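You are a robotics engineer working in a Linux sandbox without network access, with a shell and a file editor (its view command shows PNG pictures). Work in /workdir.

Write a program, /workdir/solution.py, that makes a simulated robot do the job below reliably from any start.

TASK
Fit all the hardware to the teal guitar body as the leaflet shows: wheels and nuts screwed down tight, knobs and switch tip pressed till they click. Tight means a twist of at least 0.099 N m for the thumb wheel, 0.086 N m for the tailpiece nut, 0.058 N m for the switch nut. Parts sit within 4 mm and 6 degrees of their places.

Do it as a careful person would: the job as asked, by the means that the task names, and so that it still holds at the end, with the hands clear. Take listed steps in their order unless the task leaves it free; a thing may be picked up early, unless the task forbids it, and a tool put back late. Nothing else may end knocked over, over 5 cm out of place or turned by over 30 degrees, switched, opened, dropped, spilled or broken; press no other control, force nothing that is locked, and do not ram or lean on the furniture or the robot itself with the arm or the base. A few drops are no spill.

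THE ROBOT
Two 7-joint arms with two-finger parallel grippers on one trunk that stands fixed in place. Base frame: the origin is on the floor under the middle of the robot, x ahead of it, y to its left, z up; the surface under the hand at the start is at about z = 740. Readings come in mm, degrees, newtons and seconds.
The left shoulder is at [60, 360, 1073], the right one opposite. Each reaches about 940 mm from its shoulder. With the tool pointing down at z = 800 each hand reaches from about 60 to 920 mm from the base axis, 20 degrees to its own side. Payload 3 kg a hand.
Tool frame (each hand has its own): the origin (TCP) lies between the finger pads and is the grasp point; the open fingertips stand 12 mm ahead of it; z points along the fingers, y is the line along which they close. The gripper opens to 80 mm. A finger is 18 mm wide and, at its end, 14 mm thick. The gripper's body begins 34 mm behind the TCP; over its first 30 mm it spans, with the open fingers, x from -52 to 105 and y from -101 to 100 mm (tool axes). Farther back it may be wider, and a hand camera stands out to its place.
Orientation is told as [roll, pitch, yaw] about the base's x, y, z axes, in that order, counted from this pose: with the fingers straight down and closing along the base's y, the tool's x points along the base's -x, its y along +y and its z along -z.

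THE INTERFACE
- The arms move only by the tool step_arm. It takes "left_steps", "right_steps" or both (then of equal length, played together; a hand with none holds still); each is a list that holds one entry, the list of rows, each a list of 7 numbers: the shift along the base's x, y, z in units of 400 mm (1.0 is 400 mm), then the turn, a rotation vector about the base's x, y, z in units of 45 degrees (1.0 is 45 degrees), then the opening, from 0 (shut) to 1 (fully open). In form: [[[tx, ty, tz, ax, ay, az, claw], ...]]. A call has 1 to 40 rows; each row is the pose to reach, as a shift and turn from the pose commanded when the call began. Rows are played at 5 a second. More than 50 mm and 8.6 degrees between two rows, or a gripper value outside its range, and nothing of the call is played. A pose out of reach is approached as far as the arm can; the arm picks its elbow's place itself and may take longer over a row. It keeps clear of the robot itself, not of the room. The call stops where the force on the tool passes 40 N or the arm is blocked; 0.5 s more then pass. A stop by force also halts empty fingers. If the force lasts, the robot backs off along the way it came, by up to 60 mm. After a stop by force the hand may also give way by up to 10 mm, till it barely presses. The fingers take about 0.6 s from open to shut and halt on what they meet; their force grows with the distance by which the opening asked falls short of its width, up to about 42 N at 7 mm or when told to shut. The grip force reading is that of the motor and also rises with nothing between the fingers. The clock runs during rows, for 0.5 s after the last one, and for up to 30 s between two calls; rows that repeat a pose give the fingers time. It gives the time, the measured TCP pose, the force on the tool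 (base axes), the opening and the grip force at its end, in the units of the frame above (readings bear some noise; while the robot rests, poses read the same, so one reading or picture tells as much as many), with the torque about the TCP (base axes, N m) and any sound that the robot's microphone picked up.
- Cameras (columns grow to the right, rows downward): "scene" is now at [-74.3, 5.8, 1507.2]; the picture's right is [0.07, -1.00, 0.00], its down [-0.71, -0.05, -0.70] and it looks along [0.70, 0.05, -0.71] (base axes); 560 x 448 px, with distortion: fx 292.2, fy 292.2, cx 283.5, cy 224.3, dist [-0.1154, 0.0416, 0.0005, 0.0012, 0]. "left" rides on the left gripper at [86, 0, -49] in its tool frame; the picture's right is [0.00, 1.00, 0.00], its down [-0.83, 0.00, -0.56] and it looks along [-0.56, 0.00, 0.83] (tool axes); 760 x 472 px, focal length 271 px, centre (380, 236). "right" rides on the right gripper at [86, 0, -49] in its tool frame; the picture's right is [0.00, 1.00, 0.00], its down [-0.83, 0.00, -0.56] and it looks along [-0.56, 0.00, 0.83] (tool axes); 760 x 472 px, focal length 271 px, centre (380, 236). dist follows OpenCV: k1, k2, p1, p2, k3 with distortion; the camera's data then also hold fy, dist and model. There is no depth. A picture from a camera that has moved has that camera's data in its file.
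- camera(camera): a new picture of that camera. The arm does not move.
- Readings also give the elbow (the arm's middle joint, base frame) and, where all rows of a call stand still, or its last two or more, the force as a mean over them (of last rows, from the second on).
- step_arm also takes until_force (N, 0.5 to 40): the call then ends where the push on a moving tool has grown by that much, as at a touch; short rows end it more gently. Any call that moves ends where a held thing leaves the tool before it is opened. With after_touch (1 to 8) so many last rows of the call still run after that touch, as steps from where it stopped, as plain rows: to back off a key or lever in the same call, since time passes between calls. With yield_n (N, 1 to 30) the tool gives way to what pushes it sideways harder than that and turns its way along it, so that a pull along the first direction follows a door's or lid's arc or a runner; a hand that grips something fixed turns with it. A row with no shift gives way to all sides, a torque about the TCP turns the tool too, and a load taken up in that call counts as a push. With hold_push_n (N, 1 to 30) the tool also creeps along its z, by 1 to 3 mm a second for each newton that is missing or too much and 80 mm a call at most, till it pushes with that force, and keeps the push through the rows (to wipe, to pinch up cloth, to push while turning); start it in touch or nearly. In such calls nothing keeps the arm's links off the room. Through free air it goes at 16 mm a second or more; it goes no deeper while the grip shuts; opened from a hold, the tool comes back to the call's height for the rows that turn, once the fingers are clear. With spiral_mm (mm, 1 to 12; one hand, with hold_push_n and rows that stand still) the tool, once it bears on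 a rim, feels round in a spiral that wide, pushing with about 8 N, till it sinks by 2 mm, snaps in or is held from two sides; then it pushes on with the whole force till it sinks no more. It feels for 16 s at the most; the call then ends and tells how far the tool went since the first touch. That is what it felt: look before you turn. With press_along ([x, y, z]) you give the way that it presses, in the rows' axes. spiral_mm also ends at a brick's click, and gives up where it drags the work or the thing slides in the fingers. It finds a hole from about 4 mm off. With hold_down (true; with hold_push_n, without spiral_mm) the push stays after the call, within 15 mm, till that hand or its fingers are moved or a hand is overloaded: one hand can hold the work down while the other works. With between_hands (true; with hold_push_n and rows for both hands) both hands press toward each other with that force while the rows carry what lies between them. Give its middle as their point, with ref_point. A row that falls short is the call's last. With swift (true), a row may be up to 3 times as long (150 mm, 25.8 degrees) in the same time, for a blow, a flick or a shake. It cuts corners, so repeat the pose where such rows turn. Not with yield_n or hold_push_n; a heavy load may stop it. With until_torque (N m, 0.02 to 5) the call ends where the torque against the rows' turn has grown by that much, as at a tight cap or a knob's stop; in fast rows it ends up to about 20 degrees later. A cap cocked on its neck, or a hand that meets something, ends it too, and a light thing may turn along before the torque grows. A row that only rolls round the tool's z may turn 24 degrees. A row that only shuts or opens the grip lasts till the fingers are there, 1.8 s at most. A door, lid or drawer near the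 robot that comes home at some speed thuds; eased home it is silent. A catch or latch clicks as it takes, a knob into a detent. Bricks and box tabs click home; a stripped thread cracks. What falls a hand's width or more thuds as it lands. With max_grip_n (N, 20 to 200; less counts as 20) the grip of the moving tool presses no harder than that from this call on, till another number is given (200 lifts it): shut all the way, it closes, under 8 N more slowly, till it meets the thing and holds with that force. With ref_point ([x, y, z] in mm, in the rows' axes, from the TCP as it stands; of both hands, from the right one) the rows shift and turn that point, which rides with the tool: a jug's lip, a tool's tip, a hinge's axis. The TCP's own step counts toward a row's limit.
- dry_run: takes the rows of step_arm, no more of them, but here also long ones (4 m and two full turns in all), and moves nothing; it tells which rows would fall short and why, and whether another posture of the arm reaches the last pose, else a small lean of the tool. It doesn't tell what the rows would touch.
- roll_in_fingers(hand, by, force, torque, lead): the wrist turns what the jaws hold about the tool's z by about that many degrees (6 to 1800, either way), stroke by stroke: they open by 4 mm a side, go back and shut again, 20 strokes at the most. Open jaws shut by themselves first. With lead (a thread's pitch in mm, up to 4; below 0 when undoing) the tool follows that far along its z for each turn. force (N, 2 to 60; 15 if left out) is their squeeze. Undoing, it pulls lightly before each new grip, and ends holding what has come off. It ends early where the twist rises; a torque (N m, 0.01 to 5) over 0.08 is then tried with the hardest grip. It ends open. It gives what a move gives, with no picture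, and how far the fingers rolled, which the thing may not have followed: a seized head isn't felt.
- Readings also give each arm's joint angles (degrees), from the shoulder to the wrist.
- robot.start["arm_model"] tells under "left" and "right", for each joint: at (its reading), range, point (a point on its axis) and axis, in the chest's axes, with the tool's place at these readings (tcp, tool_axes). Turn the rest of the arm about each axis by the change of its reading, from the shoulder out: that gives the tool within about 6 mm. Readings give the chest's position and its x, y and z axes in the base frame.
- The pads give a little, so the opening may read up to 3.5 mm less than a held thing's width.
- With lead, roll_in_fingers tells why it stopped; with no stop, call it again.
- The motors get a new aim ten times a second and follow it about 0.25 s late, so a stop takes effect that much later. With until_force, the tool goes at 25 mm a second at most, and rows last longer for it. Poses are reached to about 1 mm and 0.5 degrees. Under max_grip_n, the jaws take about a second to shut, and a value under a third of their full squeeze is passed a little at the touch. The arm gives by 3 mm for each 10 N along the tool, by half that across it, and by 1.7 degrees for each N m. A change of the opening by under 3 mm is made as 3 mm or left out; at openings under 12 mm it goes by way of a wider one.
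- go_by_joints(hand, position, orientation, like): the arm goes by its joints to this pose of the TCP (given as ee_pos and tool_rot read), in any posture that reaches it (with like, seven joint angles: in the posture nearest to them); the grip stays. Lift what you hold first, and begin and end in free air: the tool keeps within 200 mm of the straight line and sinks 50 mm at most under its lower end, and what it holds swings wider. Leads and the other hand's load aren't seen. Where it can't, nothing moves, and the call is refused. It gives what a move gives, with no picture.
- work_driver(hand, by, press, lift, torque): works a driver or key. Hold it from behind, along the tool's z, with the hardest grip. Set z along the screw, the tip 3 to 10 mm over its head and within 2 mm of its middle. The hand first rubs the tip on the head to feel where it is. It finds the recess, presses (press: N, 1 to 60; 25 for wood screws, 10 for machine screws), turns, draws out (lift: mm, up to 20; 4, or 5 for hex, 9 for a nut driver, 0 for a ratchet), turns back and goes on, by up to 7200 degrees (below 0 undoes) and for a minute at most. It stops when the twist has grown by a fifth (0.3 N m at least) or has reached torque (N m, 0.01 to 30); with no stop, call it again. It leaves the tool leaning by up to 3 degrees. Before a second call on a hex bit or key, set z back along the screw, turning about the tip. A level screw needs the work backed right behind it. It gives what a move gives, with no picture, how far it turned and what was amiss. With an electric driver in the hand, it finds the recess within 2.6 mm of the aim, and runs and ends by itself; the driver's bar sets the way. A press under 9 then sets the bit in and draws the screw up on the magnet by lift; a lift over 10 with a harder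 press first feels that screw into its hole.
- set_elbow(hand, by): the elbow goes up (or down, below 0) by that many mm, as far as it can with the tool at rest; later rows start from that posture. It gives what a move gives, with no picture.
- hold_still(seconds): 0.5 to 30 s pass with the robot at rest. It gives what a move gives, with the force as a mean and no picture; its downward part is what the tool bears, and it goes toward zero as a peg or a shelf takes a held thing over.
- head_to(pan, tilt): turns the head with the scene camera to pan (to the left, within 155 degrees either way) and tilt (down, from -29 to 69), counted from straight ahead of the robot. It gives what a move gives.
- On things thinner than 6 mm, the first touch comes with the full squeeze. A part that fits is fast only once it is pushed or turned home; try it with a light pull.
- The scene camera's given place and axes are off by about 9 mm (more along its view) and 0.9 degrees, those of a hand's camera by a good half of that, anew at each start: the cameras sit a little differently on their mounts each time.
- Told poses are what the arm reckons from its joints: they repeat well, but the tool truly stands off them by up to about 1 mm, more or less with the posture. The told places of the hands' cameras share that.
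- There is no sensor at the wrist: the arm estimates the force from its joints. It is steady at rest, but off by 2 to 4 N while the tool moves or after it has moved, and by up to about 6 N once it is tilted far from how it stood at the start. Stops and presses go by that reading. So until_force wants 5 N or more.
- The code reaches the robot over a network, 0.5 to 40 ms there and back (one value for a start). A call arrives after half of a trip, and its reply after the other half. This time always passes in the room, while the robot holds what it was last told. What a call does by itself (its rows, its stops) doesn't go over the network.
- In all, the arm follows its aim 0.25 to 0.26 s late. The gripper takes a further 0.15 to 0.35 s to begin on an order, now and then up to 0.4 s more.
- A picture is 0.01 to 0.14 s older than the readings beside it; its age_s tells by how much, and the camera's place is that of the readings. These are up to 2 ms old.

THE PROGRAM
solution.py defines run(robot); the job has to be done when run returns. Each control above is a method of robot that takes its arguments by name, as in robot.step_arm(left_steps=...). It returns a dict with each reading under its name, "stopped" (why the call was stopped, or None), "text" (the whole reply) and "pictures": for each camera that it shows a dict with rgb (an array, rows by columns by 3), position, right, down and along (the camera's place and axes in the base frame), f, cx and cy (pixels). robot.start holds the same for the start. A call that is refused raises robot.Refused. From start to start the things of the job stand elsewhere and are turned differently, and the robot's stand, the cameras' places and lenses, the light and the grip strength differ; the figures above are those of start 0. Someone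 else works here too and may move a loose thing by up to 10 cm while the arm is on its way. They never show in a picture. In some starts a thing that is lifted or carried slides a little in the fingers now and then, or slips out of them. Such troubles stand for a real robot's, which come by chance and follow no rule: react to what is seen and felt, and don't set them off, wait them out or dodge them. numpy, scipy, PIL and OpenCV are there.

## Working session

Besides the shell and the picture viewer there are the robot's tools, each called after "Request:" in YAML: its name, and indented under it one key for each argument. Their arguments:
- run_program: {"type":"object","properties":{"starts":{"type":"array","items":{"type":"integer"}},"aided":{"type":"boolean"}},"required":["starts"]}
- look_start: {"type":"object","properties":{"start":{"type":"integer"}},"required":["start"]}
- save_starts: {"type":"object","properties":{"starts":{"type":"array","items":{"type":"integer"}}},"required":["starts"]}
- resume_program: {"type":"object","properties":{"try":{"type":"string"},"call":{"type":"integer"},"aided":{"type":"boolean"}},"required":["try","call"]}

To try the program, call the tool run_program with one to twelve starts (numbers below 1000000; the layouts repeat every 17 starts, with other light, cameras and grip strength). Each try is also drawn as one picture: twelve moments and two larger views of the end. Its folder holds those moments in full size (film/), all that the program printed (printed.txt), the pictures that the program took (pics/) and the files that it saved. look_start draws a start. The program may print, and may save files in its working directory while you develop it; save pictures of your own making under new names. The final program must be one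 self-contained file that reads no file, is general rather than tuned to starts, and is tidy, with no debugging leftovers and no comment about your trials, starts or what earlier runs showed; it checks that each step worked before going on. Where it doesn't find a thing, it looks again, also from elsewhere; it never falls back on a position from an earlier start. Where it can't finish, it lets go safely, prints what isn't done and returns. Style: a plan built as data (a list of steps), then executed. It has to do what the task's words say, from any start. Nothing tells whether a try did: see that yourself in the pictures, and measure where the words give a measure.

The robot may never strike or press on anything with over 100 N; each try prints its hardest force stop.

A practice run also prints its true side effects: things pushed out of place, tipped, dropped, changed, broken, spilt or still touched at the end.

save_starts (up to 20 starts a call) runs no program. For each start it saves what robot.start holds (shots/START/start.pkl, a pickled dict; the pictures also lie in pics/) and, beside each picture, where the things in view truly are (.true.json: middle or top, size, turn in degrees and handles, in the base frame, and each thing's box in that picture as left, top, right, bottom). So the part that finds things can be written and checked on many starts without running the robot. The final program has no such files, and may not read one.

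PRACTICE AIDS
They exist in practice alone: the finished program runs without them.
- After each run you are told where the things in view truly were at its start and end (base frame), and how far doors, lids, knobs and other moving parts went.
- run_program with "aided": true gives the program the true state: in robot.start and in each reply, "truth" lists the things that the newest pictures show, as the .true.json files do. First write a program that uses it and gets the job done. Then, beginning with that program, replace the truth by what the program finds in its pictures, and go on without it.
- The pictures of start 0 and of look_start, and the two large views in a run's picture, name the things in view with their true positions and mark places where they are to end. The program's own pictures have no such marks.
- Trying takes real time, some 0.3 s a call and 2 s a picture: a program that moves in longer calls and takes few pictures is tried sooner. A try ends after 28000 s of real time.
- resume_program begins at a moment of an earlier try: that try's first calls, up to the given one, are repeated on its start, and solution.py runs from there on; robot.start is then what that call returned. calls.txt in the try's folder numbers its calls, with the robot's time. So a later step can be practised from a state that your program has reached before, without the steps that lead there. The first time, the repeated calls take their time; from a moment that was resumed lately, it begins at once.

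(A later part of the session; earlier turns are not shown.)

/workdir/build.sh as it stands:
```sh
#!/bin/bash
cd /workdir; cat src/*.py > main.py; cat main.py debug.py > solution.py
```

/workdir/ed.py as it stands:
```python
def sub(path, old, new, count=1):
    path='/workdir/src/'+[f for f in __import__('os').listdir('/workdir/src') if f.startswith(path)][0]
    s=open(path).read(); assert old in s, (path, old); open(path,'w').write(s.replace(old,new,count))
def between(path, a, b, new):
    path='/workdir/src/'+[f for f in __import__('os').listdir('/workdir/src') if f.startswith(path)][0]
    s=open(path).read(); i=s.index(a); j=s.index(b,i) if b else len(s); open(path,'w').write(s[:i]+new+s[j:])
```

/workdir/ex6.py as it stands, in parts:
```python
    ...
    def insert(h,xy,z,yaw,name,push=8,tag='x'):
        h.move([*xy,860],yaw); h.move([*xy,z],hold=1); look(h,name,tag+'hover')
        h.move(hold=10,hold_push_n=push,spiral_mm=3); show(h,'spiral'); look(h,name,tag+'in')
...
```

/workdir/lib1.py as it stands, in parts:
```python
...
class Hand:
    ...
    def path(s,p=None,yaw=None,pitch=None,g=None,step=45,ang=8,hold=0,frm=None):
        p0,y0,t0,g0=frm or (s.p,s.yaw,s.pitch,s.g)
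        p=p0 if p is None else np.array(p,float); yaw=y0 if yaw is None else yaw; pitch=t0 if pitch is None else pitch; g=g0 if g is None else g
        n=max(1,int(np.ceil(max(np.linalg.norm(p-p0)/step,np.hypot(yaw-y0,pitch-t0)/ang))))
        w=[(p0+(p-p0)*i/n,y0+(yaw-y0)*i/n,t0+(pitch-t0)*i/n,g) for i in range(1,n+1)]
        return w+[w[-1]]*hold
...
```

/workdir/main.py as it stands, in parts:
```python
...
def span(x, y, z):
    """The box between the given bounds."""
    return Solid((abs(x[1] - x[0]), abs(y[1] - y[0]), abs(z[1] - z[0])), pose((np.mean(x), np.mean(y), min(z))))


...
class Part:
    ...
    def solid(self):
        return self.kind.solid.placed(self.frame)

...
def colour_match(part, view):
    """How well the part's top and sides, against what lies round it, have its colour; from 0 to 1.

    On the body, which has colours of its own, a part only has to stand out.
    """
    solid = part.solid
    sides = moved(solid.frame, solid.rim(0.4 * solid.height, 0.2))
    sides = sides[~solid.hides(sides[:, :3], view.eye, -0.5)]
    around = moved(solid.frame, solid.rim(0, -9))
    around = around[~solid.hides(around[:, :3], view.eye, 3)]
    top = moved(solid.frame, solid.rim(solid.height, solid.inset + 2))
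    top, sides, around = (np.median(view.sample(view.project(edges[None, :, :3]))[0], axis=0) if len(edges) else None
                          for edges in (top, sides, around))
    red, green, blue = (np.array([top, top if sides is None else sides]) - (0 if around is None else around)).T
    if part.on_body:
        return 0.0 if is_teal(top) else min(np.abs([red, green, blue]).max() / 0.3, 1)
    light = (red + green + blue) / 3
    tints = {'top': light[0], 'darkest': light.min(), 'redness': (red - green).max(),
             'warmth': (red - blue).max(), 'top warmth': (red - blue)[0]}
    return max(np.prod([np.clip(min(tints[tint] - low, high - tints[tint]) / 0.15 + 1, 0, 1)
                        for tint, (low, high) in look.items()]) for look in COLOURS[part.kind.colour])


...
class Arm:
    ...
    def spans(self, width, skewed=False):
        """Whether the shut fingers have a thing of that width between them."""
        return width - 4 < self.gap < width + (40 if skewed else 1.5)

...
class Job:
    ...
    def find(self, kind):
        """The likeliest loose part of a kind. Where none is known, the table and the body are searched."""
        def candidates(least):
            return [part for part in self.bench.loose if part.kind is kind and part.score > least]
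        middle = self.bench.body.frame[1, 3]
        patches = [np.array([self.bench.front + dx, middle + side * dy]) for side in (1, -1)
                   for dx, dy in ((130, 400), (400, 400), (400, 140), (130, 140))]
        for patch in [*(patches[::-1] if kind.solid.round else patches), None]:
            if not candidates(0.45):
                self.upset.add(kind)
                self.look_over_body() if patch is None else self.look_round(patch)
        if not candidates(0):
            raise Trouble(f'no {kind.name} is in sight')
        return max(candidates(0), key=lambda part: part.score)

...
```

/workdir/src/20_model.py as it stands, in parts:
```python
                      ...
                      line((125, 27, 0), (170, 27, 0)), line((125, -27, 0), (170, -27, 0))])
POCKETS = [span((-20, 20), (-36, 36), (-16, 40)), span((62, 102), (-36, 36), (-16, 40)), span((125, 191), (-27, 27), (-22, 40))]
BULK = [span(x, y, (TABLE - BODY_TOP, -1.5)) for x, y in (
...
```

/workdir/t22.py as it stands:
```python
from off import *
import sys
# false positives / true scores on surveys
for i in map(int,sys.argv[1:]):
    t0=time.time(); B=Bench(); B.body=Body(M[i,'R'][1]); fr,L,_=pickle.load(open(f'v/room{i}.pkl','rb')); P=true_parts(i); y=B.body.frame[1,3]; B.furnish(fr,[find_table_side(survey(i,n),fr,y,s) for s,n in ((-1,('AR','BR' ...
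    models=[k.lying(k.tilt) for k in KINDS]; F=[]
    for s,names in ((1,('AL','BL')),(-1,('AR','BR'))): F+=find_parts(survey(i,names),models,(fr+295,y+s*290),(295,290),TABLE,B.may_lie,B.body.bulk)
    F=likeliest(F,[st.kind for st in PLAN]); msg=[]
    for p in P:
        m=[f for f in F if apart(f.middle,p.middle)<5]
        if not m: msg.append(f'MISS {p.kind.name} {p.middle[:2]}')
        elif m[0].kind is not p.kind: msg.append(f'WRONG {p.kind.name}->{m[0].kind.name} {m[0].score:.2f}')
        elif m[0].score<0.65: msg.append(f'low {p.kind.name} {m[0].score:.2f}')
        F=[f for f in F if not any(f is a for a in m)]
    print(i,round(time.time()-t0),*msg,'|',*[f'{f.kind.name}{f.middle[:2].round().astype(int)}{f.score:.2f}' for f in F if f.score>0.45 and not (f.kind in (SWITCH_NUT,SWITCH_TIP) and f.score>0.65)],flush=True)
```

```bash
cd /workdir && cat t25.py; echo ------; cat t10.py; echo ------; cat t24.py; echo -----; cat off.py; cat par.sh; cat ed.py; cat lg.sh
```

```text
from off import *
import main
LOG=[]; main.note=lambda *a:LOG.append(a)
def job(v,i):
    J=Job.__new__(Job); B=J.bench=Bench(); B.body=v.body; J.to_do=list(PLAN); J.upset=set(); fr,L,_=pickle.load(open(f'v/room{i}.pkl','rb')); y=B.body.frame[1,3]; B.furnish(fr,(y-490,y+580),L,420); return J
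import t10
for run,ks,i,kinds in (('020_start10',(26,31),10,[TAILPIECE_NUT]),('020_start10',(26,31),10,KINDS)):
    Vs=[W(run,k) for k in ks]; J=job(Vs[0],i); J.upset=set(kinds); t=time.time()
    J.take_stock(Vs,J.bench.body.frame[:2,3],(200,200),True); print(time.time()-t,LOG[-1])
p=J.bench.loose[0]; R=t10.Fake(10); arms=[Arm(R,'left'),Arm(R,'right')]
t=time.time(); print(within(J.bench.body.frame,p.middle),J.bench.way_to_take(arms,p,PLAN[5]),time.time()-t)
for x,y,tilt,yaw in ((0,0,0,0),(3,4,0,0),(0,20,0,0),(0,0,90,0),(0,0,90,45),(0,0,90,90),(158,0,0,0),(140,10,0,0),(40,0,0,0),(-55,0,0,0),(-80,20,0,0),(-80,20,90,0)):
    B=J.bench; at=carry(B.body.frame,(x,y,0)); pk=B.body.pocket_at(at); at[2]=(pk or B.body).frame[2,3]; p=WHEEL.lying(tilt,at,yaw); B.loose=[p]; t=time.time(); w=B.way_to_take(arms,p,PLAN[1]); print(x,y,tilt,yaw,w and (w[0].side,w[1],w[2]),round(time.time()-t))
------
# offline planning test on the 16 layouts
from off import *
import main,sys
main.note=lambda *a:None
class Fake:
    Refused=ValueError
    def __init__(s,i): s.start=vlib.start(i)
    def dry_run(s,**k): return {'text':''}
ROOM=pickle.load(open('room.pkl','rb')) if os.path.exists('room.pkl') else {}
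def bench_of(i):
    B=Bench(); B.body=Body(M[i,'R'][1]); Vs=survey(i)
    f=f'v/room{i}.pkl'
    if not os.path.exists(f):
        fr=find_table_front(Vs[:2],B.body); L,sh=find_leaflet(Vs[:2]+survey(i,('C0R','C0L')),fr+600,B.body); print('leaf',sh)
        B.furnish(fr,L,420)
        P=likeliest(list(find_parts(survey(i,('AR','BR')),[SWITCH_NUT,SWITCH_TIP],(fr+295,B.body.frame[1,3]-290),(295,290),TABLE,B.may_lie,B.body.bulk)))
        pickle.dump((fr,L,[(p.kind.name,p.frame,p.score) for p in P]),open(f,'wb'))
    fr,L,P=pickle.load(open(f,'rb')); y=B.body.frame[1,3]; B.furnish(fr,[find_table_side(survey(i,n),fr,y,s) for s,n in ((-1,('AR','BR')),(1,('AL','BL')))],L,420)
    T=[p for p in true_parts(i) if p.kind not in (SWITCH_NUT,SWITCH_TIP)]
    for p in T:
        if p.kind is SWITCH_RING: p.frame[2,3]+=18
    for k in (SWITCH_NUT,SWITCH_TIP):
        c=[Part(k,f,k.tilt) for n,f,s in P if n==k.name and not any(overlap(Part(k,f,k.tilt),t) for t in T)]
        T+=c[:1]
    B.note_parts(T); return B
if __name__=='__main__':
  for i in map(int,sys.argv[1:]):
    t0=time.time(); B=bench_of(i); R=Fake(i); arms=[Arm(R,'left'),Arm(R,'right')]; out=[]
    for st in PLAN:
        c=[p for p in B.loose if p.kind is st.kind]
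        if not c: out.append('none:'+st.kind.name); continue
        p=c[0]; A=sorted(arms,key=lambda a:apart(a.shoulder,p.middle)); t1=time.time()
        w=B.way_to_take(A,p,st)
        if w is None: out.append(f'FAIL {st.kind.name} {p.middle[:2]}')
        else:
            a,g,pd=w
            if pd is not None or (g.pitch and not st.kind.tilt) or a is not A[0] or g.room<7: out.append(f'{st.kind.name}{p.middle[:2].round()} {a.side[0]} t{g.turn} p{g.pitch} s{g.skew} a{g.along} r{g.room} {None if pd is None else pd.round()} {time.time()-t1:.0f}s')
            a.aim=a.rest.copy(); a.held=None
            try:
                top=B.above(a.wind(g.aim(p))); B.route(a,top,g.opening(p)); a.held=g.held(p,g.aim(p)); a.aim=B.above(lifted(a.wind(g.aim(p)),12),a.held)
                if pd is None: y=B.seat_yaw(a,st,a.held,0); B.route(a,B.seat_aim(a,st,a.held,y,42),20)
                else: B.route(a,B.above(lifted(pd,12),a.held),20)
            except Trouble as e: out.append(f'ROUTE {st.kind.name}')
        if st.finish=='screw':
            n=[len(B.upright_aims(a,st,st.seat+14.6,st.kind.solid.size[0]+8)) for a in arms]
            if max(n)<25: out.append(f'turn {st.kind.name} {n}')
        B.loose.remove(p); B.body.parts[st]=st.kind.solid.placed(st.frame(st.seat))
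    print(i,round(time.time()-t0),' | '.join(out),flush=True)
------
# in-place statistics on recorded views: present (as recorded) and absent (next views before set-in)
from off import *
import main,sys,re
LOG=[]
main.note=lambda *a:LOG.append(a)
class A:
    def __init__(s,v): s.v=v
    def look(s): return s.v
def test(v,step,heights):
    J=Job.__new__(Job); J.bench=Bench(); J.bench.body=v.body; LOG.clear()
    try: h=J.height_in_place(A(v),step,heights)
    except Trouble: return ('LOST',LOG[0][3])
    return LOG[1][2],LOG[1][3],LOG[0][3]
for i in sys.argv[1:]:
  for r in runs(f'019_start{i}'):
    for k,m in looks(r,r'in place ([a-z ]+) ([\d.]+) \[(.*)\]'):
        v=W(r,k); n=len(v.body.parts); step=PLAN[n]
        if step.kind.name!=m[1]: continue
        old=float(m[2]); h=float(m[3].split()[2])
        res=test(v,step,(step.start,step.seat) if abs(h-step.seat)>1 and step.start!=step.seat else (step.seat,))
        print(r,k,n,step.kind.name.replace(' ','_'),old,*(res if res[0]=='LOST' else (res[0],res[1].round(1),round(res[2],2))),flush=True)
-----
from main import *
import vlib,pickle,glob,os,time
np.set_printoptions(precision=2,suppress=True,linewidth=200)
def V(run,name,mount=np.zeros(6)):
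    p=vlib.load(run,name)
    if 'dist' in p: v=View(p); v.truth=p['truth']; return v
    n='left' if np.linalg.norm(p['arm']['left_ee_pos']-p['position'])<np.linalg.norm(p['arm']['right_ee_pos']-p['position']) else 'right'
    v=View(p,p['arm'][n+'_ee_pos'],p['arm'][n+'_finger_gap'],mount); v.truth=p['truth']; v.hand=n; return v
def SV(i,name,mount=np.zeros(6)): return V(os.path.basename(glob.glob(f'runs/01[01]_start{i}')[0]),name,mount)
def overlay(v,edges,s=2,box=None,col=(255,0,0),im=None):
    if im is None: im=cv2.resize(v.picture['rgb'],None,fx=s,fy=s,interpolation=cv2.INTER_CUBIC)
    for a in v.project(edges[:,:3]): cv2.circle(im,tuple(np.round((a+0.5)*s-0.5).astype(int).tolist()),1 if s>2 else 0,col,-1)
    return im if box is None else im[box[1]*s:box[3]*s,box[0]*s:box[2]*s]
NAMES={'guitar bridge':BRIDGE,**{k.name:k for k in KINDS}}
M=pickle.load(open('mounts.pkl','rb'))
def survey(i,names=('AL','AR','BL','BR')): return [SV(i,n,M[i,n[-1]][0]) for n in names]
def true_parts(i):
    T={(t['name'],tuple(t['centre'])):t for t in SV(i,'S').truth}
    for v in survey(i):
        for t in v.truth:
            if not any(k[0]==t['name'] and np.linalg.norm(np.subtract(k[1],t['centre']))<3 for k in T): T[t['name'],tuple(t['centre'])]=t
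    return [NAMES[t['name']].lying(NAMES[t['name']].tilt,(*t['centre'][:2],740),t['yaw']) for t in T.values() if t['name'] in NAMES]
def rayof(v,u,w): return v.camera[:3,:3]@[(u-379.5)/v.picture['f'],(w-235.5)/v.picture['f'],1]
def hitz(v,u,w,z): d=rayof(v,u,w); return v.eye+d*(z-v.eye[2])/d[2]
def tri(obs):
    A=0;b=0
    for v,u,w in obs:
        d=rayof(v,u,w); d/=np.linalg.norm(d); P=np.eye(3)-np.outer(d,d); A=A+P; b=b+P@v.eye
    return np.linalg.solve(A,b)
KN={k.name:k for k in KINDS}
def W(run,k,mount=None):
    d=pickle.load(open(f'runs/{run}/v{k:03d}.pkl','rb')); p=d['pic']; p['rgb']=cv2.imread(f'runs/{run}/v{k:03d}.png')[...,::-1].copy()
    v=View(p,d['aim'][:3],d['gap'],d['mount'] if mount is None else mount); v.d=d; v.truth=d['truth']
    v.held=d['held'] and Part(KN[d['held'][0]],d['held'][1]@pose(yaw=90 if run<'020' and not KN[d['held'][0]].solid.round else 0)); v.body=Body(d['body'])
    for st in (PLAN[:d['done']] if isinstance(d['done'],int) else [PLAN[i] for i in d['done']]): v.body.parts[st]=st.kind.solid.placed(st.frame(st.seat))
    return v

def looks(run,pat):
    import re
    k=None
    for l in open(f'runs/{run}/log.txt'):
        m=re.search(r'\] look (\d+)',l)
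        if m: k=int(m[1])
        m=re.search(pat,l)
        if m: yield k,m
def runs(pat): return [d[5:] for d in sorted(glob.glob('runs/'+pat))]
def crop(v,c,h=32,s=3,E=None,label=None):
    u,w=v.project(np.asarray(c,float)).astype(int); u=int(np.clip(u,h,760-h)); w=int(np.clip(w,h,472-h))
    im=overlay(v,np.zeros((0,6)) if E is None else E,s,(u-h,w-h,u+h,w+h),(0,255,255)).copy()
    if label is not None: cv2.putText(im,str(label),(3,14),0,0.45,(255,0,0),1)
    return im
export OMP_NUM_THREADS=1 OPENBLAS_NUM_THREADS=1; (python $1 0 1 2 3 4 5 6 7 > /tmp/a.txt 2>&1 & python $1 8 9 10 11 12 13 15 16 > /tmp/b.txt 2>&1; wait); cat /tmp/a.txt /tmp/b.txt
def sub(path, old, new, count=1):
    path='/workdir/src/'+[f for f in __import__('os').listdir('/workdir/src') if f.startswith(path)][0]
    s=open(path).read(); assert old in s, (path, old); open(path,'w').write(s.replace(old,new,count))
def between(path, a, b, new):
    path='/workdir/src/'+[f for f in __import__('os').listdir('/workdir/src') if f.startswith(path)][0]
    s=open(path).read(); i=s.index(a); j=s.index(b,i) if b else len(s); open(path,'w').write(s[:i]+new+s[j:])
#!/bin/bash
# lg.sh run t0 t1 [width]
awk -v a=$2 -v b=$3 '{t=substr($1,2)+0} t>=a&&t<=b' runs/$1/log.txt | grep -v "\] stock" | sed 's/ r[0-9]*\]/]/; s/; the commanded pose.*//; s/  */ /g' | cut -c1-${4:-170}
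```

```bash
cd /workdir && cat > /tmp/e.py <<'E'
import sys; sys.path.insert(0,'/workdir')
from ed import *
sub('45',"    if part.on_body:\n        return 0.0","    if part.on_body and part.kind.colour != 'orange':\n        return 0.0")
sub('45',"On the body, which has colours of its own, a part only has to stand out.","On the body, which has colours of its own, a part that isn't orange only has to stand out.")
sub('50',"(40 if skewed else 1.5)","(40 if skewed else 2.5)")
between('70',"        for patch in [*(patches[::-1]","        if not candidates(0):","""        searches = [functools.partial(self.look_round, patch) for patch in patches[::-1 if kind.solid.round else 1]]
        for search in [*searches, self.look_over_body]:
            if not candidates(0.45):
                self.upset.add(kind)
                search()
""")
E
python3 /tmp/e.py && ./build.sh && sed -i 's/^import t10$/import t10; main.note=lambda *a:LOG.append(a)/' t25.py && (OMP_NUM_THREADS=1 timeout 550 python t25.py 2>&1 | cut -c1-260)
```

```text
6.193876028060913 ('stock', [('tailpiece nut', 90, 562.0, -19.0, 777.0, 0.77), ('tailpiece nut', 90, 539.0, -156.0, 771.0, 0.42)])
44.01696062088013 ('stock', [('tailpiece nut', 90, 562.0, -19.0, 777.0, 0.77), ('cream knob', 90, 621.0, 91.0, 794.0, 0.55), ('switch nut', 90, 534.0, 3.0, 776.0, 0.54), ('cream knob', 90, 532.0, -103.0, 779.0, 0.52), ('thumb wheel', 90, 537.0, -155.0, 771.0, 
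[ 6.52  2.21 -5.21] (<main.Arm object at 0x7fd871b9a900>, Grip(turn=180, pitch=0, skew=0, along=0, room=4, righting=0), array([ 543.05,  231.91,  753.3 , -120.  ,   -0.  ])) 0.17962050437927246
0 0 0 0 ('left', Grip(turn=270, pitch=0, skew=0, along=0, room=7, righting=0), None) 0
3 4 0 0 ('left', Grip(turn=270, pitch=0, skew=0, along=0, room=4, righting=0), None) 0
0 20 0 0 None 22
0 0 90 0 ('left', Grip(turn=270, pitch=0, skew=0, along=0, room=7, righting=0), array([571.05, 231.91, 753.3 , -30.  ,  -0.  ])) 0
0 0 90 45 ('left', Grip(turn=270, pitch=0, skew=-35, along=0, room=7, righting=0), array([571.05, 231.91, 753.3 , -30.  ,  -0.  ])) 1
0 0 90 90 ('left', Grip(turn=180, pitch=0, skew=0, along=0, room=7, righting=0), array([ 571.05,  231.91,  753.3 , -120.  ,   -0.  ])) 0
158 0 0 0 None 13
140 10 0 0 None 12
40 0 0 0 ('left', Grip(turn=315, pitch=0, skew=0, along=0, room=7, righting=0), None) 0
-55 0 0 0 ('left', Grip(turn=315, pitch=0, skew=0, along=0, room=7, righting=0), None) 0
-80 20 0 0 ('left', Grip(turn=270, pitch=0, skew=0, along=0, room=7, righting=0), None) 0
-80 20 90 0 ('left', Grip(turn=270, pitch=0, skew=0, along=0, room=7, righting=0), array([599.05, 231.91, 753.3 , -60.  ,  -0.  ])) 0
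```

```bash
cd /workdir && cat > /tmp/e.py <<'E'
import sys; sys.path.insert(0,'/workdir')
from ed import *
sub('20',"span((125, 191), (-27, 27), (-22, 40))","span((125, 209), (-27, 27), (-22, 40))")
E
python3 /tmp/e.py && ./build.sh && sed -i 's/(158,0,0,0),(140,10,0,0),(40,0,0,0),(-55,0,0,0),(-80,20,0,0),(-80,20,90,0)/(167,0,0,0),(164,2,0,0),(167,0,90,0),(167,0,90,90)/; s/,(0,20,0,0)//; s/,(.020_start10.,(26,31),10,KINDS))/,)/' t25.py && (OMP_NUM_THREADS=1 timeout 550 python t25.py 2>&1 | cut -c1-200 | tail -5)
```

```text
0 0 90 90 ('left', Grip(turn=180, pitch=0, skew=0, along=0, room=7, righting=0), array([ 571.05,  231.91,  753.3 , -120.  ,   -0.  ])) 0
167 0 0 0 ('left', Grip(turn=345, pitch=0, skew=0, along=0, room=4, righting=0), None) 0
164 2 0 0 ('left', Grip(turn=195, pitch=20, skew=0, along=0, room=4, righting=0), None) 1
167 0 90 0 ('left', Grip(turn=0, pitch=0, skew=0, along=0, room=4, righting=0), array([ 543.05, -244.09,  753.3 ,  -60.  ,   -0.  ])) 0
167 0 90 90 ('left', Grip(turn=270, pitch=0, skew=0, along=0, room=7, righting=0), array([ 543.05, -244.09,  753.3 , -150.  ,   -0.  ])) 0
```

```bash
cd /workdir && (timeout 570 ./par.sh t22.py | cut -c1-200)
```

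```text
0 21 |
1 23 |
2 20 |
3 21 |
4 21 low tailpiece nut 0.62 low black knob 0.59 | switch nut[ 652 -318]0.64 switch tip[ 500 -468]0.46
5 24 |
6 18 low tailpiece nut 0.65 low tailpiece nut 0.64 |
7 17 low black knob 0.64 |
8 22 low tailpiece 0.64 low black knob 0.64 |
9 19 low cream knob 0.64 low black knob 0.61 |
10 24 |
11 20 |
12 21 |
13 23 |
15 22 |
16 23 |
```

```bash
cd /workdir && ./build.sh && cat >> solution.py <<'E'
FLIPS={(1,2):180,(6,5):180,(7,11):180,(3,14):180,(3,16):90}
DROPS={0:[0,1,2,3],2:[6,7,8,9,10,12,13],4:[0,4,6,7,13,15],5:[1,2,3,12,16],8:[6,7,8,9,10,11,12],9:[0,5,13,14,15,16],11:[1,6,8,10,14,15],12:[0,1,7,9,10,11,12]}
SUBSETS={1:[1,2],6:[0,4,5],7:[10,11,12],3:[13,14,15,16],**DROPS}
E
```

```text
(no output)
```

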